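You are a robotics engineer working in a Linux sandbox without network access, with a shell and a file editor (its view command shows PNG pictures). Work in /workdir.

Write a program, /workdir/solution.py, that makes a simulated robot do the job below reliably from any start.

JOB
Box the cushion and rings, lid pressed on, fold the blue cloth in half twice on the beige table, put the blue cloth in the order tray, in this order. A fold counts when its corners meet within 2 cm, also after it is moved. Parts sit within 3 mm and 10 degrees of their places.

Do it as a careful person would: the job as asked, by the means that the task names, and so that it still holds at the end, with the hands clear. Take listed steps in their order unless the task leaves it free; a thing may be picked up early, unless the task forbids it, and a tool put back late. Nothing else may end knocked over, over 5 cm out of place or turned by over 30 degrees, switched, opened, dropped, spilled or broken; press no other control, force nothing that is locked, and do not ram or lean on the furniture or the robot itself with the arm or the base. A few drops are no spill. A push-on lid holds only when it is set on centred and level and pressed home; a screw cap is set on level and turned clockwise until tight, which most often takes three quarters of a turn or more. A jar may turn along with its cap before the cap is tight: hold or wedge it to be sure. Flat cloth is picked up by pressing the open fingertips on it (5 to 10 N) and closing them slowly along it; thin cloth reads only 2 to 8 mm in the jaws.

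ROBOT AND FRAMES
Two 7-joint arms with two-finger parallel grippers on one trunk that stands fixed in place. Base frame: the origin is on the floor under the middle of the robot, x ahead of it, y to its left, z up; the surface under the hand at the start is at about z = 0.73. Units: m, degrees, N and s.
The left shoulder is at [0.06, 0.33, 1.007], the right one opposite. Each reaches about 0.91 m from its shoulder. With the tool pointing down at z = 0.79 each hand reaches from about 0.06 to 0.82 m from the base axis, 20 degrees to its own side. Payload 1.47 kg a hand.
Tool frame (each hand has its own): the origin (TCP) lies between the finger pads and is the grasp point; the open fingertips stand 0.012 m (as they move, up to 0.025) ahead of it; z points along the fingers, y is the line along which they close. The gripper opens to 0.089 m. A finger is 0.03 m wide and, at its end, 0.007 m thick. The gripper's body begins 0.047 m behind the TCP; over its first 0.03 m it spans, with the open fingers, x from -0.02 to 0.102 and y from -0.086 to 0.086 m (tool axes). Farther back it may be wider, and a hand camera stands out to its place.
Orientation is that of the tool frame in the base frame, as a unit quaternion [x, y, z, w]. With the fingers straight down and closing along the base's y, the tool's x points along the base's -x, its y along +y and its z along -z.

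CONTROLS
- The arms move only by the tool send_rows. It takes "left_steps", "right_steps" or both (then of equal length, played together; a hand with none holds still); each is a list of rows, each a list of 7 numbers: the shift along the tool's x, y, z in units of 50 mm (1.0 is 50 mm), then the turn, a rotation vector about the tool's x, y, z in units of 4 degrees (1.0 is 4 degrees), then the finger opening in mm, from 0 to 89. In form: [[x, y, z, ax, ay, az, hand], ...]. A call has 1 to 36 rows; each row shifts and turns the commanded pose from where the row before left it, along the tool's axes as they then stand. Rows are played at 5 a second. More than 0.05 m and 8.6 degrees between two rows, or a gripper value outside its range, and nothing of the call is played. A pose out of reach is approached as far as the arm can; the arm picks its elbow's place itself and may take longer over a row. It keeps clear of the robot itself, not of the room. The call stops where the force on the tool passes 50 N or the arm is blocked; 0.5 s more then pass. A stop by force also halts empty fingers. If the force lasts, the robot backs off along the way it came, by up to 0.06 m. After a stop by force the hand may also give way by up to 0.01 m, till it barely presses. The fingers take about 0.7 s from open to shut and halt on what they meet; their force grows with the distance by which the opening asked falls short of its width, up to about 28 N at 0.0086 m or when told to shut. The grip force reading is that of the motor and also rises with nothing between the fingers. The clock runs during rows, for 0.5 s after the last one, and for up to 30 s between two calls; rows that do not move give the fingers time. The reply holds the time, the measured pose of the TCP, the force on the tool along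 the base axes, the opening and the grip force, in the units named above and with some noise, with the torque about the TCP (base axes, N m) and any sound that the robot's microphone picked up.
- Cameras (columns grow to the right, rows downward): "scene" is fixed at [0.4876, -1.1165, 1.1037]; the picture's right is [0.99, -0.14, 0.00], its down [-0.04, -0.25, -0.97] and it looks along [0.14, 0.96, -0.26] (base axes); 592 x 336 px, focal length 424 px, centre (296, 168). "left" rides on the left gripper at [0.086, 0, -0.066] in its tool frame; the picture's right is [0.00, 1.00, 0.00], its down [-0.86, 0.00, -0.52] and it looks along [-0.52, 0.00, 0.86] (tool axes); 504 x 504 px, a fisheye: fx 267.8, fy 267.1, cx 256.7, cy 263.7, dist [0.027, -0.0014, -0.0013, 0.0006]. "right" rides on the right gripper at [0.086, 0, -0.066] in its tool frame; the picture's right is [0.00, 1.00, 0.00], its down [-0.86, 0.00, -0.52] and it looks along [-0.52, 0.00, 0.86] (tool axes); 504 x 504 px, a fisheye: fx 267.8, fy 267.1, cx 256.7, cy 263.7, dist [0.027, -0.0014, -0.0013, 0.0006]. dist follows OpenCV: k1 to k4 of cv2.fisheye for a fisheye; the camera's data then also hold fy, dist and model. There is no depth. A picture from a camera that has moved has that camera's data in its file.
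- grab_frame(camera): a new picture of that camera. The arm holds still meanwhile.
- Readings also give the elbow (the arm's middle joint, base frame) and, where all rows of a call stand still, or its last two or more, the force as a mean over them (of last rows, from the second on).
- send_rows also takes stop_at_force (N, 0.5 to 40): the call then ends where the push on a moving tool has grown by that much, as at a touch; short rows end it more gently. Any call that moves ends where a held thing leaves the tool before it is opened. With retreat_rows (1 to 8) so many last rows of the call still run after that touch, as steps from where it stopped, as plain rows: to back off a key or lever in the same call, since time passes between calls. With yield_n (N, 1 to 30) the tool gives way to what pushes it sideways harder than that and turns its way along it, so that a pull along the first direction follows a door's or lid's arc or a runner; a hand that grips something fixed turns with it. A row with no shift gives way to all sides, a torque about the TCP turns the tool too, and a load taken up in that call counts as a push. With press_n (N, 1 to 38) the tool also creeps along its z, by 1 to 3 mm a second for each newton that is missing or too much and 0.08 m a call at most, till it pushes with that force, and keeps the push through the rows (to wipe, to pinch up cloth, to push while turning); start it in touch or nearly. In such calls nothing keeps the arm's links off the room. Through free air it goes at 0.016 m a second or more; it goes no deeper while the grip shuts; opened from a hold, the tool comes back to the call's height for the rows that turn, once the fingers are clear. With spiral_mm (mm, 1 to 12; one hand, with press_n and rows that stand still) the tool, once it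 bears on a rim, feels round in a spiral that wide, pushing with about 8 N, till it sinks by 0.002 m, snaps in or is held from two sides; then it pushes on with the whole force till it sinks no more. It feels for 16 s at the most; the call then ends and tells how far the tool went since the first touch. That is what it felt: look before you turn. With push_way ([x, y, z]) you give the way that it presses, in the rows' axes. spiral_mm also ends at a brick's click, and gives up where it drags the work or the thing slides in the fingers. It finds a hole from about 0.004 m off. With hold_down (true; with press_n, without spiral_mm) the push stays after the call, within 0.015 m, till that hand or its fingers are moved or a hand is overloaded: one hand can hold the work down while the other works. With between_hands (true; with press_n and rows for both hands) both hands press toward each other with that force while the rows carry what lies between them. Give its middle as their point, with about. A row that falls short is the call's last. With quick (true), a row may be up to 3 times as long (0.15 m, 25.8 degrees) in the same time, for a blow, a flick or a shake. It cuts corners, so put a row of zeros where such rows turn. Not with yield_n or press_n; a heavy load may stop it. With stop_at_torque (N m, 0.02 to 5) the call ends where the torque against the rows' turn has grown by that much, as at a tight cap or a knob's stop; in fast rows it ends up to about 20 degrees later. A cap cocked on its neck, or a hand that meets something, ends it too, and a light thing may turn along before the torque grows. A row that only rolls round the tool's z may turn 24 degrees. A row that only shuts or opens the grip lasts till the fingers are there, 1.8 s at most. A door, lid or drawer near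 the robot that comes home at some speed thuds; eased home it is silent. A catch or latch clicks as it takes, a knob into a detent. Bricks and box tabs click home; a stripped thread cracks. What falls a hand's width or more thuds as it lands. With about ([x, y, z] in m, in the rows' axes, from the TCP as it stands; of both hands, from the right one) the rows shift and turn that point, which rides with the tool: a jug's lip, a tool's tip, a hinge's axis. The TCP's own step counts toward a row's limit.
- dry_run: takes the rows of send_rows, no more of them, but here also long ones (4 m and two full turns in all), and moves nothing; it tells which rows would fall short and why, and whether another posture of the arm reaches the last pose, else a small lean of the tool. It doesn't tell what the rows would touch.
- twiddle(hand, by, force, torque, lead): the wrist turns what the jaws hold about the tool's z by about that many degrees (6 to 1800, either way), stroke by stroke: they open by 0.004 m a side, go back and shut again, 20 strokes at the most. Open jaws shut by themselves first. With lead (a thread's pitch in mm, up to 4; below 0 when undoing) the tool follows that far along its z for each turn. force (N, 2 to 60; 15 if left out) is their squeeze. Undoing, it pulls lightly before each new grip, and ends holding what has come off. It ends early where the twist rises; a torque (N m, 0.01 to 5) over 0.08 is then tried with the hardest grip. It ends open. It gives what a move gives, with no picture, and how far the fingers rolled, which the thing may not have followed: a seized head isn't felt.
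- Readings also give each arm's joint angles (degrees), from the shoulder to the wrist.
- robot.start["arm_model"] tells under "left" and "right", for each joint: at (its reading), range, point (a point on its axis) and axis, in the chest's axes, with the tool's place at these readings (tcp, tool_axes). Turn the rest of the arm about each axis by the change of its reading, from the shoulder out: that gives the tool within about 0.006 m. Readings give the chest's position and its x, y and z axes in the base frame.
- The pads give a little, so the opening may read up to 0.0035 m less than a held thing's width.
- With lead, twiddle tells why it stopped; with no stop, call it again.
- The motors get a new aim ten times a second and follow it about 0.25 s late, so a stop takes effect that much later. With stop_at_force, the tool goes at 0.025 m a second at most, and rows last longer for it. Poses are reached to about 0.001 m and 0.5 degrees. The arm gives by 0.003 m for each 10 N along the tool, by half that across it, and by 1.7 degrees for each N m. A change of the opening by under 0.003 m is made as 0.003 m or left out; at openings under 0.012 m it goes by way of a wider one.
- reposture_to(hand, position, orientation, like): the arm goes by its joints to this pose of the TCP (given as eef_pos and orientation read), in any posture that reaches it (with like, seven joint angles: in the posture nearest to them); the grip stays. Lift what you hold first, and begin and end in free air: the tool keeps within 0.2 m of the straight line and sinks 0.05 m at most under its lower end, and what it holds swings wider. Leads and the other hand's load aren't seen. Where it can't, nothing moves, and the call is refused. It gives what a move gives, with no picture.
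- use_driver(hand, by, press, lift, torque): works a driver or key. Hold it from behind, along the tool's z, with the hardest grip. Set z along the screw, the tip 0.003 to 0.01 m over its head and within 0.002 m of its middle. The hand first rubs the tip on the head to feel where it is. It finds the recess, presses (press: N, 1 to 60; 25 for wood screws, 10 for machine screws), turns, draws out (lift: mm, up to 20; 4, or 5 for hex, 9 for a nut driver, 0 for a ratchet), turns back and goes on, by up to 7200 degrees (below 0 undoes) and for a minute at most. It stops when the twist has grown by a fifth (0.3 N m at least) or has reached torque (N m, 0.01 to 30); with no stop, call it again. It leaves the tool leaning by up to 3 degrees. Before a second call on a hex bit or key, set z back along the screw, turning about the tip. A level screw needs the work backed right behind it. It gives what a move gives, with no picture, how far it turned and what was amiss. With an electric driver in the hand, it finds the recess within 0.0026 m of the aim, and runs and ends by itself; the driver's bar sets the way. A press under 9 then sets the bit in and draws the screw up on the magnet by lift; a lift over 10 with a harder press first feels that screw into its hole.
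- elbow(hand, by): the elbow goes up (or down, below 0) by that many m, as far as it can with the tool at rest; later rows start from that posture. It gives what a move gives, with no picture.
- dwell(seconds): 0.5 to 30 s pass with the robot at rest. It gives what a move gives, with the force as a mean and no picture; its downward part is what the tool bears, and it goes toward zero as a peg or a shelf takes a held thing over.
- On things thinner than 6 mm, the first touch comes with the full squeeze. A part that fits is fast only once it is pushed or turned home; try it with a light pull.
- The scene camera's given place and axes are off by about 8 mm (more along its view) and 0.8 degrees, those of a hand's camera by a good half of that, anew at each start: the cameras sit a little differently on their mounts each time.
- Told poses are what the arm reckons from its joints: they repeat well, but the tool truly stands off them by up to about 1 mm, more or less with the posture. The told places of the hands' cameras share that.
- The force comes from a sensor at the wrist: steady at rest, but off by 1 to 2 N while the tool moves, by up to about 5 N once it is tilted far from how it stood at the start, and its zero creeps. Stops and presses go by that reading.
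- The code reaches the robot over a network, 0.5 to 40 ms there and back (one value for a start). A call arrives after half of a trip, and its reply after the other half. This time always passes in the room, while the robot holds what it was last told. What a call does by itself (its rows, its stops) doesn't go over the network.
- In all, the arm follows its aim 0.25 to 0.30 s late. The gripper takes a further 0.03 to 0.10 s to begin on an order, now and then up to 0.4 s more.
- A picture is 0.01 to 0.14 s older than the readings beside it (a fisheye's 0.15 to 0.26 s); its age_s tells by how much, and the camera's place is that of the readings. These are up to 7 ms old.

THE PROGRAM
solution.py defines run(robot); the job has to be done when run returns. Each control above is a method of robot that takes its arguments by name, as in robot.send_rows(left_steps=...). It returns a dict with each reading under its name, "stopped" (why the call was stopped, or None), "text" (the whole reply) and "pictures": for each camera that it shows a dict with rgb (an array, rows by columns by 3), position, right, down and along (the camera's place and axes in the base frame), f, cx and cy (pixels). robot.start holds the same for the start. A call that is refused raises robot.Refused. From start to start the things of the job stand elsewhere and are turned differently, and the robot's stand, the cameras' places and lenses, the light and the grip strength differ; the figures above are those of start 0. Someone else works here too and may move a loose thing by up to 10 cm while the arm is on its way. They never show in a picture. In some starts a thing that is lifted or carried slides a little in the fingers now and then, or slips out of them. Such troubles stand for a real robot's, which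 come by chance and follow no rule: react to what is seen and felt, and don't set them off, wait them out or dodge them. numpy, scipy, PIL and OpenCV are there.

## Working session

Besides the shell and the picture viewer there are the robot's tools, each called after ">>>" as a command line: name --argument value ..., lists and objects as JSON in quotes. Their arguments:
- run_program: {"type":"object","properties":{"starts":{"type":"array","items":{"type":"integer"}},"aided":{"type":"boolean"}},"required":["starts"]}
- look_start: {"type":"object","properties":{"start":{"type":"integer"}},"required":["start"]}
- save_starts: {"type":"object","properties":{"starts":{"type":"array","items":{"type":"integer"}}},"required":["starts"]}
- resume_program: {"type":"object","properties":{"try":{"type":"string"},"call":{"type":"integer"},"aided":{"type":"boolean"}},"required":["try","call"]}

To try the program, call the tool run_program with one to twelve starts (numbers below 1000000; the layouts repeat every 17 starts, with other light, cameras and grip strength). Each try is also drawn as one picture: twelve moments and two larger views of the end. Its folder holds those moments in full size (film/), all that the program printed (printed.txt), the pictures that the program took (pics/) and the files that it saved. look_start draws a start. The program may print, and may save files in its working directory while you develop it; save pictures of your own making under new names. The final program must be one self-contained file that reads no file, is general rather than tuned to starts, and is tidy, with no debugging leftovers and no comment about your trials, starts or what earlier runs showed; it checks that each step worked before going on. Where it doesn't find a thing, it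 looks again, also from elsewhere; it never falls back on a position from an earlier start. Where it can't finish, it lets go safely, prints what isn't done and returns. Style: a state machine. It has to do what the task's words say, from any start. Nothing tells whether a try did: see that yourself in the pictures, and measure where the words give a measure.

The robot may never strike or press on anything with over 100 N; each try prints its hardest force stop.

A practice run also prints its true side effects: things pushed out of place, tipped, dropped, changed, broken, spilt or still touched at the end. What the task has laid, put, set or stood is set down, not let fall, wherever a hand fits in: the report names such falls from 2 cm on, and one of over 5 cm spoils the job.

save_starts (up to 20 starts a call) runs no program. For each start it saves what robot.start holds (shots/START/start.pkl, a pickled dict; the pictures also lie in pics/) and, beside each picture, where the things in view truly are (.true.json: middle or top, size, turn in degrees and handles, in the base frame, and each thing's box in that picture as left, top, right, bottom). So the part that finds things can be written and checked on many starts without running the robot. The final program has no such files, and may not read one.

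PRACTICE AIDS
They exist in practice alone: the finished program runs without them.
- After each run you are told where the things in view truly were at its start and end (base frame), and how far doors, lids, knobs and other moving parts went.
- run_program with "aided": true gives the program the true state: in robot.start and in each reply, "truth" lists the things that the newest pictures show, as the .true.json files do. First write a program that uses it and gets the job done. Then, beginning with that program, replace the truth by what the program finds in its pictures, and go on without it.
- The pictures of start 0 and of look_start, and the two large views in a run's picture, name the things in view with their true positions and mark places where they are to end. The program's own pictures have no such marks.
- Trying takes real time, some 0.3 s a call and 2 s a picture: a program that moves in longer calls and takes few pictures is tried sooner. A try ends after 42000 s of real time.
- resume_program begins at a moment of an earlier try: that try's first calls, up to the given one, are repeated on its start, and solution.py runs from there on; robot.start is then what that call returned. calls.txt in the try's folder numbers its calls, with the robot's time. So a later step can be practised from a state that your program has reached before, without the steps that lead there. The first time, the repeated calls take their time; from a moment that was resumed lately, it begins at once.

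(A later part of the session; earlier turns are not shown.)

View /workdir/v/a.png

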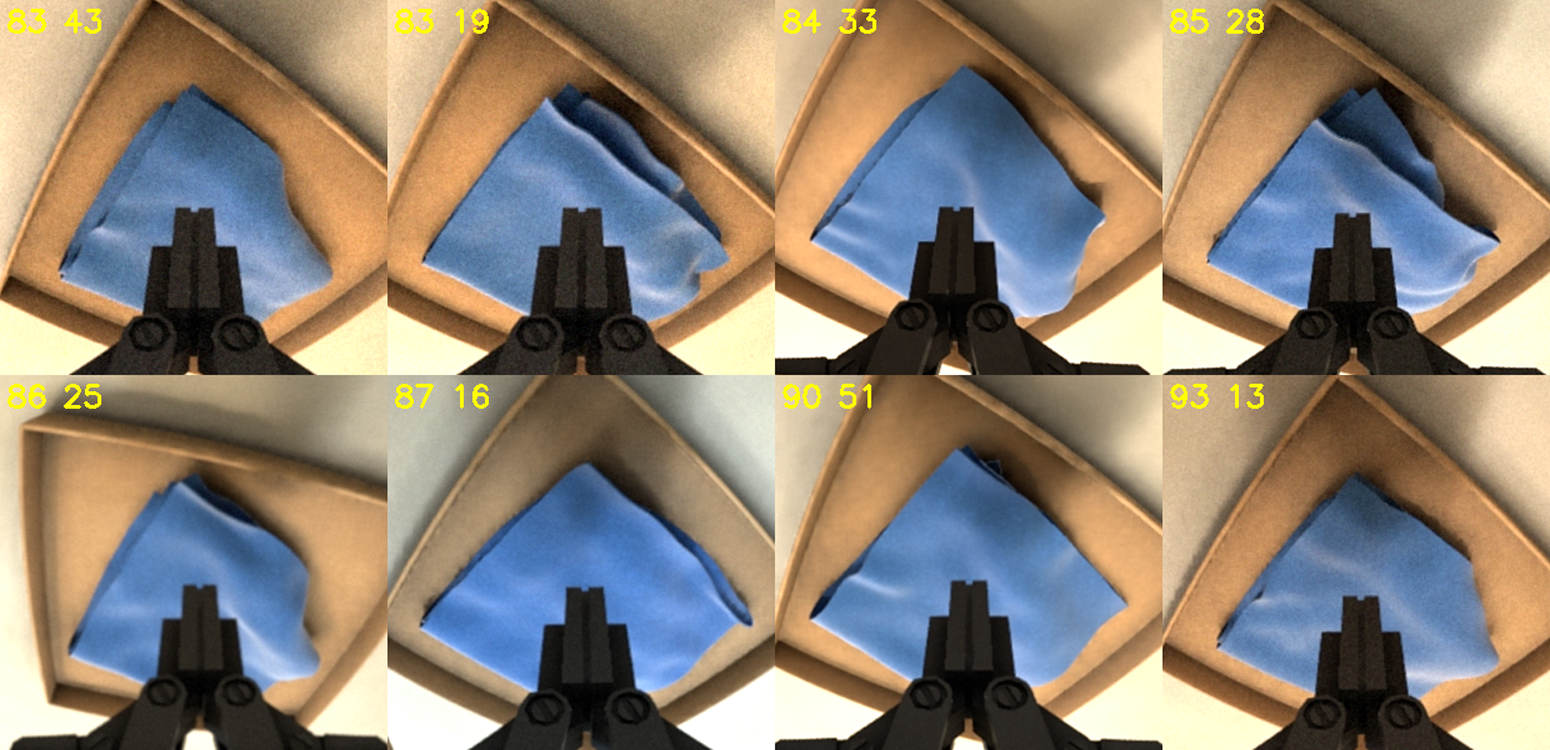

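```bash
cd /workdir && ls && wc -l dev/*.py | tail -60
```

```text
__pycache__
an1.py
an2.py
at.py
build.sh
cl.py
close.py
cv.py
dev
dl.py
dl2.py
e.py
ed.py
enh.py
enh2.py
f1.py
f1b.py
f2.py
held.py
lb.py
lb2.py
mc.py
mont.py
pics
rec.py
runs
seq.sh
sh2.sh
shots
show.sh
solution.py
start0
sum.py
sumlog.sh
tops.py
tops2.py
tr.py
v
var.sh
    34 dev/p1.py
     8 dev/p2.py
    27 dev/p3.py
    15 dev/p4.py
    24 dev/p5.py
    28 dev/p6.py
    31 dev/p7.py
   310 dev/parts.py
    37 dev/q1.py
    13 dev/q10.py
    17 dev/q11.py
    11 dev/q12.py
    29 dev/q13.py
    13 dev/q14.py
    23 dev/q15.py
    27 dev/q16.py
    17 dev/q17.py
    18 dev/q18.py
    11 dev/q19.py
    54 dev/q2.py
    11 dev/q20.py
    16 dev/q21.py
    26 dev/q22.py
    23 dev/q23.py
    26 dev/q24.py
    18 dev/q25.py
    19 dev/q26.py
    54 dev/q3.py
    41 dev/q4.py
    38 dev/q5.py
    17 dev/q6.py
    21 dev/q7.py
    14 dev/q8.py
    23 dev/q9.py
    18 dev/qlib.py
    14 dev/r1.py
    38 dev/spy.py
   125 dev/spyc.py
    15 dev/t_all.py
    12 dev/t_bias.py
    10 dev/t_board.py
     7 dev/t_c13.py
    12 dev/t_c2.py
    16 dev/t_cal.py
    16 dev/t_cal2.py
    23 dev/t_col.py
    41 dev/t_fit.py
    24 dev/t_flat.py
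    13 dev/t_hull.py
     8 dev/t_j.py
    24 dev/t_lay.py
    20 dev/t_out.py
    13 dev/t_pin.py
    10 dev/t_quad.py
    11 dev/t_r13.py
    13 dev/t_spot.py
     7 dev/t_tray.py
    17 dev/t_turn.py
     1 dev/var.py
  7699 total
```

```bash
cd /workdir && cat dev/folding.py
```

```text
# --------------------------------------------------------------------------
# Spreading, folding and delivering the cloth
# --------------------------------------------------------------------------

def leaning(hand, tips, yaw, way, most, farthest):
    """The pose with the shut fingertips at a point, leaning one way only as far as the reach needs."""
    for degrees in range(0, most + 1, 2):
        pose = tilted(tips, yaw, way, degrees)
        if in_reach(hand, pose, farthest):
            return pose
    return None


def slanted(pose, way, degrees):
    """A pose turned about its shut fingertips, so that the fingers slant more towards a heading."""
    turned = Pose(pose.p, pose.yaw, pose.lean + np.radians(degrees) * np.cross(-UP, at(direction(way), 0)))
    return turned.shifted(tip_reach(0) * (pose.R - turned.R)[:, 2])


def tilted(tips, yaw, way, degrees):
    """The pose with the shut fingertips at a point and the fingers slanting towards a heading."""
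    return slanted(Pose(tips + tip_reach(0) * UP, yaw), way, degrees)


def reaching(hand, tips, yaw):
    outward = heading(np.asarray(tips)[:2] - SHOULDER[hand])
    pose = leaning(hand, tips, yaw, outward, 70, 0.615)
    if pose is None:
        raise Trouble(f"the {hand} hand cannot reach its place")
    return pose


def pinching(hand, tips, yaw):
    """Like reaching, but with both fingertips at one height wherever that can be done."""
    outward = heading(np.asarray(tips)[:2] - SHOULDER[hand])
    return leaning(hand, tips, yaw, nearest_angle(yaw, outward, 180), 20, 0.63) or reaching(hand, tips, yaw)


def spaced(poses):
    """The hands' poses, with the left hand leaning outward where the wrists would be too near each other."""
    if len(poses) == 1:
        return poses
    across = (poses["right"].p - poses["left"].p)[:2]
    return {**poses, "left": slanted(poses["left"], heading(across),
                                     np.interp(np.linalg.norm(across), [0.11, 0.17], [16, 0]))}


def cant(opening, thickness):
    """The slant at which one fingertip stands on cloth of this thickness and the other on the table."""
    return np.degrees(np.arcsin(thickness / (max(opening, 13) / 1000 + 0.007)))


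def curve(*points):
    """A dozen points along the Bezier curve with these four control points."""
    u = np.linspace(0, 1, 13)[1:, None]
    return np.hstack([(1 - u) ** 3, 3 * u * (1 - u) ** 2, 3 * u ** 2 * (1 - u), u ** 3]) @ np.array(points)


class Grip:
    """A place where a hand pinches up a pleat, and the heading of that pleat into the cloth."""

    def __init__(self, xy, inward):
        self.xy, self.inward = np.asarray(xy, float), float(inward)

    @classmethod
    def near(cls, point, inward, inset):
        return cls(point + inset * inward, heading(inward))


class Folding:
    """Both hands' work on the cloth."""

    CLEAR_Z = TABLE_Z + 0.11
    ASIDE = Pose((0.42, 0.37, 1.03), 180)
    SIDE = {"left": 1, "right": -1}
    LAYER = 0.0027
    PRESSED_LAYER = 0.0013
    FLAP = {1: 0.03, 2: 0.04, 4: 0.06}
    INSET = 0.028

    def __init__(self, cell):
        self.cell, self.rig = cell, cell.rig
        self.held = {}
        self.opening = 40
        self.lane = None
        self.outline = None
        self.draws = self.openings = self.turn_outs = self.flips = self.folds = 0
        self.open_way = None
        self.calibrated = self.smoothed = self.held_far = False

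    # ---- looking ----

    def tips(self, hand):
        pose = self.rig.pose(hand)
        return pose.p + tip_reach(0) * pose.R[:, 2]

    def go(self, paths, **options):
        for hand in paths:
            self.rig.lift_elbow(hand)
        if not self.rig.follow(paths, **options):
            raise Trouble(self.rig.reading["stopped"] or "a hand cannot reach its place")

    def withdraw(self, goals, **options):
        """Takes empty hands up and over to these poses."""
        for hand in goals:
            self.cell.rise(hand)
        for _ in range(2):
            for hand in goals:
                self.rig.lift_elbow(hand)
            arrived = self.rig.follow({hand: [goal] for hand, goal in goals.items()}, **options)
            for hand in goals:
                if self.rig.pose(hand).p[2] > 0.95:
                    self.rig.unwind(hand)
            if arrived:
                return
        raise Trouble("a hand cannot reach its place")

    def find_tray(self):
        """Finds the tray with the left hand's camera; gives the view that shows it."""
        places = [self.cell.tray.middle] if self.cell.tray else []
        for x, y in places + [(0.45, 0.36), (0.53, 0.40), (0.38, 0.28), (0.55, 0.22)]:
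            self.withdraw({"left": reaching("left", (x - 0.02, y - 0.02, 1.01), 180), "right": Cell.PARK["right"]},
                          jaw=60, rest=2)
            view = self.cell.look("left")
            tray = spot_tray(view, Grid(view.p, 0.36, 0.0015))
            if tray:
                self.cell.tray = tray
                return view
        raise Trouble("the tray was not found")

    def observe(self):
        """The cloth's outline, from over the lane, or from over the tray if it lies there."""
        over = self.lane + (0.16, 0)
        for shift in ((0, 0), (0.12, 0), (0, -0.18), (-0.05, 0.1)):
            goals = {"right": reaching("right", at(over + (-0.02, -0.08) + shift, 1.0), 180)}
            self.withdraw(goals if self.held else {**goals, "left": self.ASIDE}, rest=2)
            outline = Outline(self.cell.look(), over)
            if not self.held and (not outline.found or self.cell.tray.distance(outline.centre) < 0):
                outline = Outline(self.find_tray(), self.cell.tray.middle)
            if outline.found:
                return outline
        raise Trouble("the cloth was not found")

    def sight(self, corners, z):
        """Takes each hand's camera over a corner, given as a guess and its outward heading, and finds it."""
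        poses = {hand: reaching(hand, at(xy - 0.055 * direction(outward), TABLE_Z + 0.07),
                                nearest_angle(outward + 180, mid_yaw(hand, xy)))
                 for hand, (xy, outward) in corners.items()}
        self.withdraw(poses, jaw=20, rest=2)
        views = {hand: self.cell.look(hand) for hand in corners}
        found = {hand: close_corner(views[hand], *corners[hand], z) for hand in corners}
        if any(xy is None for xy in found.values()):
            raise Trouble("a corner of the cloth does not show clearly")
        return found

    def calibrate(self, corner, outward):
        """Finds the left camera's mounting error by looking at a flat corner from all round."""
        views, sightings, z = [], [], TABLE_Z + 0.003
        for yaw, height in ((90, 0.07), (150, 0.13), (210, 0.07), (270, 0.07), (270, 0.13)):
            self.go({"left": [reaching("left", at(corner + 0.05 * direction(yaw), TABLE_Z + height), yaw)]}, jaw=20, rest=2)
            view = self.cell.look("left")
            found = close_corner(view, corner, outward, z)
            if found is not None:
                views.append(view)
                sightings.append(found)
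        if len(views) < 4:
            raise Trouble("the left camera could not be calibrated")
        self.cell.mounts["left"], self.calibrated = mount_from_point(views, sightings, z), True

    # ---- handling ----

    def wrist_yaw(self, hand, grip, turn):
        """Of the two yaws that fit a grip, the one that leaves the wrist more room for a turn."""
        middle = mid_yaw(hand, grip.xy)
        yaws = [nearest_angle(grip.inward + side, middle) for side in (0, 180)]
        return min(yaws, key=lambda yaw: max(abs(yaw - middle), abs(yaw + turn - middle)))

    def stroke(self, jaws, ways, force, thickness=0.0):
        """Takes the jaws through these openings with the fingertips pressed down.

        Where a hand has a way, one finger goes that way and the other stays, on cloth of this thickness.
        """
        rows = {}
        for hand, way in ways.items():
            start, first, poses = self.rig.pose(hand), self.rig.jaw[hand], []
            for jaw in jaws:
                pose = start.shifted((tip_reach(first / 1000) - tip_reach(jaw / 1000)) * start.R[:, 2])
                if way is not None:
                    pose = slanted(pose, way, cant(jaw, thickness) - cant(first, thickness))
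                    pose = pose.shifted(abs(jaw - first) / 2000 * at(direction(way), 0))
                poses.append(pose)
            rows[hand] = [[*row[:6], jaw] for row, jaw in zip(self.rig.rows(hand, poses), jaws)]
        self.rig.send(rows, press_n=force)

    def touch(self, poses, force):
        """Lowers the fingertips to these poses, or till they touch, and presses."""
        for hand, pose in poses.items():
            sink = tip_reach(0) - tip_reach(self.rig.jaw[hand] / 1000)
            self.rig.move(hand, pose.shifted(-sink * UP), step=0.012, stop_at_force=0.6 * force)
        self.rig.press(poses, force, 3)

    def pinch(self, places, yaws, opening, force=10, sweep=None, thickness=0.0):
        """Presses the open fingertips evenly down and draws them together, or sweeps one towards the other."""
        rig, self.opening = self.rig, opening
        above = spaced({hand: reaching(hand, at(xy, self.CLEAR_Z), yaws[hand]) for hand, xy in places.items()})
        down = spaced({hand: slanted(pinching(hand, at(xy, TABLE_Z + 0.001), yaws[hand]), sweep or 0,
                                     cant(opening, thickness)) for hand, xy in places.items()})
        self.go({hand: [above[hand], down[hand].shifted(0.03 * UP)] for hand in places}, jaw=opening)
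        self.touch(down, force)
        if sweep is None:
            rig.press(places, force, 4, yield_n=1)
        self.stroke([*np.linspace(opening, 13, round((opening - 13) / 4) + 1)[1:], 0, 0],
                    dict.fromkeys(places, sweep), force, thickness)
        self.held.update(dict.fromkeys(places, 0.0))
        self.go({hand: [rig.pose(hand).shifted(0.015 * UP)] for hand in places}, step=0.008, rest=1)
        self.check_holds()

    def take_edge(self, points, way, layers):
        """Pins the cloth a flap's width inside these points of an edge, and pushes the flap up against the pin."""
        flap, yaws = self.FLAP[layers], self.square_yaws(dict.fromkeys(points, way))
        opening = flap + 0.01
        self.pinch({hand: xy + (flap - opening / 2) * direction(way) for hand, xy in points.items()},
                   yaws, 1000 * opening, 12, way, layers * self.PRESSED_LAYER)

    def level(self, xy):
        """Whether both fingertips find one surface here, clear of the board's edge and the tray's rim."""
        return abs(self.cell.tray.distance(xy)) > 0.035 and abs(self.cell.board.distance(xy)) > 0.028

    def take_pleats(self, grips, turns, opening=40):
        yaws = {hand: self.wrist_yaw(hand, grip, turns[hand]) for hand, grip in grips.items()}
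        self.pinch({hand: grip.xy for hand, grip in grips.items()}, yaws, opening)
        self.held.update({hand: yaws[hand] - grip.inward for hand, grip in grips.items()})

    def check_holds(self):
        if not all(self.rig.width(hand) > 0.0015 for hand in self.held):
            raise Trouble("the cloth is not between the fingers")

    def let_go(self, hands):
        """Lowers the pleats to the table and strokes them open."""
        rig = self.rig
        for hand in hands:
            rig.move(hand, rig.pose(hand).shifted((TABLE_Z - 0.004 - self.tips(hand)[2]) * UP),
                     step=0.005, stop_at_force=2.5)
            rig.move(hand, rig.pose(hand).shifted(0.002 * UP))
        rig.set_jaws(hands, 13)
        self.stroke(np.linspace(13, min(self.opening + 12, 70), 8)[1:], dict.fromkeys(hands), 5)
        for hand in hands:
            del self.held[hand]
        self.lift_off(hands)

    def yaws_for(self, inwards):
        """The yaws at which the held pleats point these ways, as far as the wrists turn."""
        yaws = {}
        for hand, inward in inwards.items():
            now, middle = self.rig.pose(hand).yaw, mid_yaw(hand, self.lane + (0.2, 0))
            yaws[hand] = np.clip(nearest_angle(inward + self.held[hand], now), middle - 150, middle + 150)
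        return yaws

    def stance(self, middle, z, span, across, yaws):
        """Both hands' poses at the ends of a level line, or the one hand's at its middle."""
        return {hand: reaching(hand, at(middle + self.SIDE[hand] * span / 2 * direction(across), z), yaw)
                for hand, yaw in yaws.items()}

    def play(self, stances, **options):
        self.go({hand: [spaced(stance)[hand] for stance in stances] for hand in stances[0]}, **options)

    def hang(self, middle, length, yaws):
        """Lifts the cloth clear of the table and takes it to a place; gives the hands' span."""
        tips = [self.tips(hand)[:2] for hand in sorted(yaws)]
        start, line = np.mean(tips, axis=0), tips[0] - tips[-1]
        span, across = np.linalg.norm(line), nearest_angle(heading(line), 90)
        now = {hand: self.rig.pose(hand).yaw for hand in yaws}
        self.play([self.stance(start + share * (middle - start),
                               TABLE_Z + np.interp(share, [0, 0.5], [0.4 * length, length + 0.045]),
                               span, across + share * (90 - across),
                               {hand: now[hand] + share * (yaws[hand] - now[hand]) for hand in yaws})
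                   for share in np.linspace(0, 1, 7)], step=0.035, rest=3)
        self.check_holds()
        return span

    def stretch(self, middle, span, yaws):
        """Draws the hands apart till the cloth between them is taut; gives their span."""
        z = self.tips("left")[2]

        def tension():
            return (self.rig.force("right") - self.rig.force("left"))[1] / 2

        for _ in range(12):
            before, span = tension(), span + 0.01
            self.play([self.stance(middle, z, span, 90, yaws)], rest=3)
            self.check_holds()
            if tension() > before + 0.4:
                break
        return span - 0.005

    def lay(self, end, way, length, inwards):
        """Hangs the cloth up over the lane and trails it down, the hands moving one way to an end."""
        yaws, ahead, run = self.yaws_for(inwards), direction(way), length + 0.09
        self.smoothed = False
        over = np.maximum(end - run * ahead, (self.lane[0] + 0.1, -1))
        span = self.hang(over, length, yaws)
        if len(yaws) == 2:
            span = self.stretch(over, span, yaws)
        track = ((run, length + 0.045), (run, length + 0.015), (run - 0.07, length - 0.025), (0.025, 0.018), (0, 0.014))
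        self.play([self.stance(end - to_go * ahead, TABLE_Z + height, span, 90, yaws) for to_go, height in track],
                  step=0.028)
        self.check_holds()

    def faces_out(self, grips):
        """Whether the cloth, held by these corners, has to be trailed away from the robot."""
        left = grips["left"].xy if "left" in grips else self.tips("left")[:2]
< truncated lines 314-379 >
... < 0.31
                   and max(leg.way @ unit(held - corner.p) for leg in corner.legs) > 0.95]
        if corners:
            corner = max(corners, key=lambda corner: min(leg.length for leg in corner.legs))
            return Grip.near(corner.p, corner.inward, 0.028)
        apex = outline.rim[outline.rim[:, 0] > outline.rim[:, 0].max() - 0.008].mean(0)
        if outline.farthest(held)[0] < held[0] + 0.14 < apex[0] and 0.22 < np.linalg.norm(apex - held) < 0.31:
            return Grip.near(apex, outline.inward(apex), 0.024)
        return None

    def open_out(self):
        """With one corner in the left hand, takes a neighbouring corner, or brings one to light.

        Cloth that does not reach a diagonal's length is not held by a corner, but its tail is one.
        """
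        if not self.held:
            return "size up"
        outline, held = self.observe(), self.tips("left")[:2]
        self.check_holds()
        tail, grip = outline.farthest(held), self.neighbour(outline, held)
        self.openings += 1
        if self.openings > 3 or np.linalg.norm(tail - held) < 0.335:
            self.open_way = max(heading(tail - held), -35)
            self.let_go(["left"])
            return "size up"
        if grip:
            self.spread({"right": grip})
            return "size up"
        ring = outline.rim[np.abs(np.linalg.norm(outline.rim - tail, axis=1) - 0.095) < 0.002]
        grips = (Grip.near(point, outline.inward(point, 0.03), 0.02) for point in ring)
        grip = max(grips, key=lambda grip: np.linalg.norm(grip.xy - held) + self.level(grip.xy))
        turn = nearest_angle(90 - heading(held - grip.xy), 0)
        self.take_pleats({"right": grip}, {"right": turn})
        self.lay(self.lane + (0.02, -0.03), 180, 0.24, {"left": -75, "right": grip.inward + turn})
        self.let_go(["right"])
        return "open"

    def free_right_hand(self):
        """After a miss of the right hand alone, the left one keeps its corner."""
        if self.rig.width("left") < 0.0015 or self.tips("left")[2] > TABLE_Z + 0.03:
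            self.free_hands()
        elif "right" in self.held:
            self.let_go(["right"])

    def turn_out(self):
        """Spreads the cloth anew by the two corners of a side that lies straight."""
        def awkward(grips):
            """Grows with the hands' lean, with a cloth laid away from the robot, and with crossed arms."""
            leans = [np.linalg.norm(pinching(hand, at(grip.xy, TABLE_Z), grip.inward).lean) for hand, grip in grips.items()]
            return sum(leans) + 0.15 * self.faces_out(grips) + 5 * max(0, grips["right"].xy[1] - grips["left"].xy[1])

        choices = [{hand: Grip.near(corner.p, corner.inward, 0.028) for hand, corner in zip(hands, hem)}
                   for hem in self.outline.hems() for hands in (("right", "left"), ("left", "right"))]
        choices = [grips for grips in choices if all(self.level(grip.xy) for grip in grips.values())]
        self.turn_outs += 1
        if not choices or self.turn_outs % 4 == 0:
            return "draw out"
        self.spread(min(choices, key=awkward))
        return "size up"

    def square_yaws(self, ways):
        """Yaws at which the jaws close along these headings, with the cameras clear of each other."""
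        return {hand: nearest_angle(way + 90, 180 + 45 * self.SIDE[hand] if len(ways) == 2
                                    else self.rig.pose(hand).yaw, 180) for hand, way in ways.items()}

    def lift_off(self, hands):
        """Raises the fingers from the cloth, moving the jaws to shed a hem that clings to a tip."""
        rig = self.rig
        starts = {hand: rig.pose(hand) for hand in hands}
        rig.follow({hand: [start.shifted(0.025 * UP)] for hand, start in starts.items()}, step=0.013)
        rig.send({hand: [[0, 0, 0, 0, 0, 0, max(13, abs(rig.jaw[hand] - 40))]] * 3 for hand in hands})
        self.go({hand: [start.shifted(0.05 * UP)] for hand, start in starts.items()})

    def iron(self, ends, ways, length=0.076, slant=5):
        """Pins the cloth with one finger while the other skims its top layer out to an edge."""
        rig, yaws = self.rig, self.square_yaws(ways)
        down = spaced({hand: tilted(at(end - (length + 0.002) * direction(ways[hand]), TABLE_Z + 0.001),
                                    yaws[hand], ways[hand], slant) for hand, end in ends.items()})
        self.go({hand: [rig.pose(hand).at_height(pose.p[2] + 0.05), pose.shifted(0.05 * UP)]
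                 for hand, pose in down.items()}, jaw=13, step=0.03)
        self.touch(down, 4)
        self.stroke(np.linspace(13, 13 + 1000 * length, 11)[1:], ways, 4)
        self.lift_off(ends)

    def pat(self, places):
        """Presses the shut fingertips down at these places, to flatten a crease."""
        down = spaced({hand: reaching(hand, at(xy, TABLE_Z), self.rig.pose(hand).yaw) for hand, xy in places.items()})
        self.go({hand: [pose.shifted(0.04 * UP)] for hand, pose in down.items()}, jaw=0)
        self.touch(down, 12)
        self.lift_off(places)

    def slide(self, start, yaw, turn, goal):
        """Presses the left hand's open fingers on the cloth, and so turns and slides it on the table."""
        def pose(xy, share):
            return pinching("left", at(xy, TABLE_Z + 0.001), yaw + share * turn)

        self.withdraw({"left": reaching("left", at(start, self.CLEAR_Z), yaw), "right": Cell.PARK["right"]}, jaw=89)
        self.go({"left": [pose(start, 0).shifted(0.02 * UP)]})
        self.touch({"left": pose(start, 0)}, 8)
        pressed = self.rig.pose("left").p[2] - pose(start, 0).p[2]
        path = [pose((goal[0], start[1]), 0.7), pose(goal, 1)]
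        self.go({"left": [step.shifted(pressed * UP) for step in path]}, step=0.01, turn=4, rest=1, press_n=8)
        self.lift_off(["left"])

    def drop(self):
        """Opens the jaws and rises, for pleats that are held just over the table."""
        rig, hands = self.rig, list(self.held)
        rig.set_jaws(hands, 13)
        rig.set_jaws(hands, 36, 3)
        self.held.clear()
        self.go({hand: [rig.pose(hand).shifted(0.045 * UP)] for hand in hands}, step=0.02)

    def check_layers(self, hand, way):
        """Makes sure that no layer lies on the table behind the edge that this hand has lifted."""
        along = np.outer(np.linspace(-0.03, 0.04, 15), direction(self.rig.pose(hand).yaw))
        points = np.insert(self.tips(hand)[:2] - 0.026 * direction(way) + along, 2, TABLE_Z + 0.004, axis=1)
        view = self.cell.look(hand)
        if view.sample(cloth_pixels(view), view.project(points[None])).mean() > 0.25:
            raise Trouble("a layer stayed behind")

    def put_back(self, edge, way, layers):
        """Lays an edge down where it was taken from, and strokes it flat."""
        self.go({hand: [self.rig.pose(hand).shifted(at(xy + self.FLAP[layers] * direction(way), TABLE_Z + 0.018) - self.tips(hand))]
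                 for hand, xy in edge.items()}, step=0.015)
        self.drop()
        self.iron(edge, dict.fromkeys(edge, way + 180))

    def fold(self, starts, ends, layers, allowance):
        """Takes an edge beside these corners, carries it over on to the opposite corners and strokes it flat.

        It is laid an allowance off them, for the way that the layers shift in the later steps.
        """
        way, z = heading(sum(ends[hand] - starts[hand] for hand in starts)), TABLE_Z + layers * self.LAYER
        ahead, inward = direction(way), {hand: direction(way + 90 * self.SIDE[hand]) for hand in starts}
        edge = {hand: xy + self.INSET * inward[hand] for hand, xy in starts.items()}
        yaws = self.square_yaws(dict.fromkeys(starts, way))

        def stance(hand, share, height):
            goal = ends[hand] + allowance[hand] + self.INSET * inward[hand]
            tips = at(edge[hand] + share * (goal - edge[hand]) + (1 - 2 * share) * self.FLAP[layers] * ahead, TABLE_Z + height)
            return slanted(reaching(hand, tips, yaws[hand]), way + 180, share * 12)

        def carry(*track):
            self.play([{hand: stance(hand, *point) for hand in starts} for point in track], step=0.018, rest=2)
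            self.check_holds()

        try:
            self.take_edge(edge, way, layers)
            carry((0.12, 0.05), (0.3, 0.09))
            self.check_layers("right", way)
        except Trouble:
            if self.held:
                self.put_back(edge, way, layers)
            raise
        carry((0.5, 0.112), (0.72, 0.093))
        for hand in starts:
            seen = close_corner(self.cell.look(hand), ends[hand], way - 45 * self.SIDE[hand], z)
            ends[hand] = ends[hand] if seen is None else seen
        carry((0.9, 0.052), (1, 0.028), (1, z - TABLE_Z + 0.012))
        self.drop()
        for aside in (0.034, 0.0)[layers - 1:]:
            self.iron({hand: xy + allowance[hand] + (self.INSET + aside) * inward[hand] for hand, xy in ends.items()},
                      dict.fromkeys(ends, way))
        self.pat({hand: xy + 0.016 * inward[hand] - 0.013 * ahead for hand, xy in ends.items()})

    def smooth(self):
        """Strokes all four corners out."""
        quad, self.smoothed = Quad(self.outline), True
        for pair in ({"left": quad.corner(2), "right": quad.corner(1)}, {"left": quad.corner(3), "right": quad.corner(0)}):
            self.withdraw({hand: reaching(hand, at(xy - 0.04 * direction(outward), self.CLEAR_Z), 180 + 45 * self.SIDE[hand])
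                           for hand, (xy, outward) in pair.items()}, jaw=13)
            self.iron({hand: xy for hand, (xy, _) in pair.items()}, {hand: outward for hand, (_, outward) in pair.items()}, slant=2)
        return "size up"

    def turn_over(self):
        """Turns the cloth over by the edge that was held last, so that what is tucked under comes to lie on top."""
        quad, self.flips = Quad(self.outline), self.flips + 1
        left, right = quad.corners[[2, 1] if self.held_far else [3, 0]]
        way, end = (180, 0.045) if self.held_far else (0, 0.285)
        points = {}
        for hand, corner, other in (("left", left, right), ("right", right, left)):
            blunt = np.linalg.norm(self.outline.rim - corner, axis=1).min()
            points[hand] = corner + (self.INSET + 1.4 * blunt) * unit(other - corner)
        self.take_edge(points, nearest_angle(heading(left - right) + 90, way, 180), 1)
        self.lay(self.lane + (end, 0), way, 0.265, {"left": 270, "right": 90})
        self.held_far = not self.held_far
        ends = {hand: self.tips(hand)[:2] + 0.036 * direction(way) + (0, 0.015 * self.SIDE[hand]) for hand in self.held}
        self.drop()
        self.iron(ends, dict.fromkeys(ends, way))
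        return "size up"

    def first_fold(self):
        """Folds the far half of the cloth on to the near half."""
        quad, z = Quad(self.outline), TABLE_Z + 0.003
        if not self.calibrated:
            self.calibrate(*quad.corner(2))
        starts = self.sight({"left": quad.corner(2), "right": quad.corner(1)}, z)
        self.fold(starts, {"left": quad.corners[3], "right": quad.corners[0]}, 1,
                  {"left": (-0.005, 0.002), "right": (0, 0.001)})
        self.folds, self.flips, self.open_way = 1, 0, 225
        return "size up"

    def turn_strip(self):
        """Turns the strip to point away from the robot, with its open side to the right."""
        quad = Quad(self.outline)
        along = heading(quad.middles[2] - quad.middles[0])
        goal = self.lane + (0.16, np.clip(-self.lane[1], -0.05, 0.05))
        self.slide(quad.corners.mean(0), along + 90, 180 - along, goal)
        return "size up"

    def second_fold(self):
        """Folds the far half of the strip on to the near half."""
        quad, z = Quad(self.outline), TABLE_Z + 0.006
        end, start = (self.sight({"right": quad.corner(k)}, z)["right"] for k in (0, 1))
        self.withdraw({hand: reaching(hand, at(quad.middles[1] + (0, 0.1 * side), self.CLEAR_Z), 180 + 90 * side)
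                       for hand, side in self.SIDE.items()})
        self.fold({"left": quad.corners[2], "right": start}, {"left": quad.corners[3], "right": end}, 2,
                  dict.fromkeys(self.SIDE, (0.007, 0.005)))
        self.folds = 2
        return "size up"

    def face_tray(self, place):
        """Slides the folded cloth to a place with its open corner towards the tray; gives where that corner is."""
        quad = Quad(self.outline)
        outward = nearest_angle(quad.corner(np.argmax(quad.corners @ direction(self.open_way)))[1], self.open_way)
        self.slide(quad.corners.mean(0), 90 + max(outward - 90, 45), 90 - outward, place)
        self.open_way = 90
        return self.sight({"left": (place + (0, 0.11), 90)}, TABLE_Z + 0.008)["left"]

    def deliver(self):
        """Takes all four layers beside the open corner, so that they cannot shift there, and trails them into the tray."""
        self.find_tray()
        tray = self.cell.tray
        turn = min(nearest_angle(tray.yaw - 45, 28, 90), mid_yaw("left", tray.middle) + 165 - 315)
        goal = tray.middle + 0.033 * direction(45 + turn) + 0.053 * direction(135 + turn)
        corner = self.face_tray(np.array([min(goal[0] + 0.3 * np.tan(np.radians(turn / 2)), 0.6),
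                                          tray.corners[:, 1].min() - 0.165]))
        edge = corner + self.INSET * direction(315)
        start = edge + self.FLAP[4] * direction(225)
        try:
            self.take_edge({"left": edge}, 225, 4)
            self.go({"left": [reaching("left", at(start + 0.01 * direction(225), TABLE_Z + 0.05), 315)]}, step=0.012, rest=2)
            self.check_layers("left", 225)
        except Trouble:
            if self.held:
                self.put_back({"left": edge}, 225, 4)
            raise
        track = curve(start, start + (0, 0.1), goal - 0.1 * direction(90 + turn), goal)
        self.go({"left": [reaching("left", at(xy, TABLE_Z + np.interp(share, [0, 0.3, 0.7, 0.9, 1], [0.05, 0.075, 0.075, 0.045, 0.018])),
                                   315 + turn * min(1, share / 0.7))
                          for xy, share in zip(track, np.linspace(0, 1, 13)[1:])]}, step=0.018, rest=1)
        self.check_holds()
        self.drop()
        self.open_way += turn
        self.iron({"left": goal + 0.056 * direction(45 + turn)}, {"left": 45 + turn})
        for along in (0.018, 0.036):
            self.pat({"left": goal + along * direction(45 + turn) + 0.01 * direction(135 + turn)})
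        return "inspect"

    def inspect(self):
        self.outline = Outline(self.find_tray(), self.cell.tray.middle)
        if not self.outline.found or self.cell.tray.distance(self.outline.rim).max() > -0.002 \
                or not Quad(self.outline).measures(0.153, 0.153, 0.025, 0.02):
            self.folds = 0
            raise Trouble("the cloth does not lie folded in the tray")
        return "done"
```

```bash
cd /workdir && cat dev/job.py dev/full.py build.sh var.sh
```

```text
# --------------------------------------------------------------------------
# The state machine
# --------------------------------------------------------------------------

class State:
    """A step, how often it may be begun, and what frees the hands and follows when it fails."""

    def __init__(self, step, tries, recover, after_trouble=None):
        self.step, self.tries, self.recover, self.after_trouble = step, tries, recover, after_trouble


class Job:
    def __init__(self, robot):
        self.robot, self.cell = robot, Cell(robot)
        self.boxing, self.folding = boxing, folding = Boxing(self.cell), Folding(self.cell)
        self.states = {
            "survey": State(boxing.survey, 3, boxing.free_hand),
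            "set box": State(boxing.set_box, 8, boxing.free_hand),
            "calibrate": State(boxing.calibrate, 4, boxing.free_hand),
            "cushion": State(boxing.put_cushion, 8, boxing.free_hand),
            "ring": State(boxing.put_ring, 18, boxing.free_hand),
            "lid": State(boxing.put_lid, 8, boxing.free_hand),
            "press": State(boxing.press_lid, 6, boxing.free_hand),
            "lane": State(folding.find_lane, 3, folding.free_hands),
            "size up": State(folding.size_up, 150, folding.free_hands),
            "draw out": State(folding.draw_out, 30, folding.free_hands, "size up"),
            "open": State(folding.open_out, 120, folding.free_right_hand),
            "turn out": State(folding.turn_out, 14, folding.free_hands, "size up"),
            "smooth": State(folding.smooth, 14, folding.free_hands, "size up"),
            "turn over": State(folding.turn_over, 14, folding.free_hands, "size up"),
            "first fold": State(folding.first_fold, 14, folding.free_hands, "size up"),
            "turn strip": State(folding.turn_strip, 14, folding.free_hands, "size up"),
            "second fold": State(folding.second_fold, 14, folding.free_hands, "size up"),
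            "deliver": State(folding.deliver, 14, folding.free_hands, "size up"),
            "inspect": State(folding.inspect, 8, folding.free_hands, "size up"),
        }

    def attempt(self, step):
        """Runs a step; gives what it returns, or None if it failed."""
        try:
            return step()
        except (Trouble, self.robot.Refused) as trouble:
            print(f"  trouble: {trouble}")
            return None

    def run(self, name="survey"):
        while name != "done" and self.states[name].tries:
            state = self.states[name]
            state.tries -= 1
            print(name)
            following = self.attempt(state.step)
            if following is None:
                self.attempt(state.recover)
            name = following or state.after_trouble or name
        self.attempt(self.folding.free_hands)
        self.attempt(lambda: self.folding.withdraw(Cell.PARK))
        print("done" if name == "done" else f"not done: the step '{name}' and all that follows it")


def run(robot):
    Job(robot).run()
def capped(job,minutes):
    def wrap(st):
        f=st.step
        def g():
            if time.time()-T0>60*minutes:
                for s in job.states.values(): s.tries=0
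                raise Trouble('time cap')
            return f()
        st.step=g
    for st in job.states.values(): wrap(st)
def shots(F,h,k,tag,views):
    xy,out=k; LAST['quiet']=True
    for i,(off,z) in enumerate(views):
        LAST['state']=tag+str(i)
        try:
            F.withdraw({h:reaching(h,at(xy+off*direction(out),TABLE_Z+z),nearest_angle(out+180,mid_yaw(h,xy)))},jaw=0,rest=2)
            close_corner(F.cell.look(h),xy,out,TABLE_Z+0.006)
        except Trouble as e: print('shot',e)
    LAST['state']=''; LAST['quiet']=False
def gaps(F):
    C=truth(F.rig); D=np.linalg.norm((C[:,None]-C[None])[...,:2],axis=2)
    return np.sort(D,1)[:,1].max(),D.max()
def extras(job):
    F=job.folding; su=job.states['size up'].step; ins=job.states['inspect'].step
    def size_up():
        n=su(); Q=Quad(F.outline)
        if n=='second fold':
            for k in (0,1): shots(F,'right',Q.corner(k),'strip',[(-0.01,0.11)])
            if gaps(F)[0]>0.022: print('  trouble: TRUTH strip'); F.folds=0; F.outline=F.observe(); return 'draw out'
            F.outline=F.observe()
        if n=='deliver' and F.open_way==225:
            shots(F,'right',Q.corner(0),'square',[(-0.055,0.07),(-0.01,0.11),(0.02,0.18)])
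            F.outline=F.observe()
            if gaps(F)[1]>0.021: print('  trouble: TRUTH square'); F.folds=0; return 'draw out'
        return n
    def inspect():
        try: r=ins()
        finally:
            if F.outline.found:
                Q=Quad(F.outline); shots(F,'left',Q.corner(np.argmax(Q.corners@direction(F.open_way))),'tray',[(-0.055,0.07),(-0.04,0.13)])
        if gaps(F)[1]>0.0205: F.folds=0; raise Trouble('TRUTH tray')
        return r
    job.states['size up'].step=size_up; job.states['inspect'].step=inspect
def run(robot):
    sys.stdout=open('log.txt','w',1)
    job=Job(robot); extras(job); capped(job,75)
    try: job.run()
    finally: finish()
#!/bin/bash
cd /workdir/dev; cat motion.py camera.py parts.py outline.py cell.py boxing.py folding.py job.py "$@" > ../solution.py; python3 -m py_compile ../solution.py
#!/bin/bash
echo "VAR=$1" > /workdir/dev/var.py; shift; /workdir/build.sh spy.py spyc.py ctx.py var.py "$@"
```

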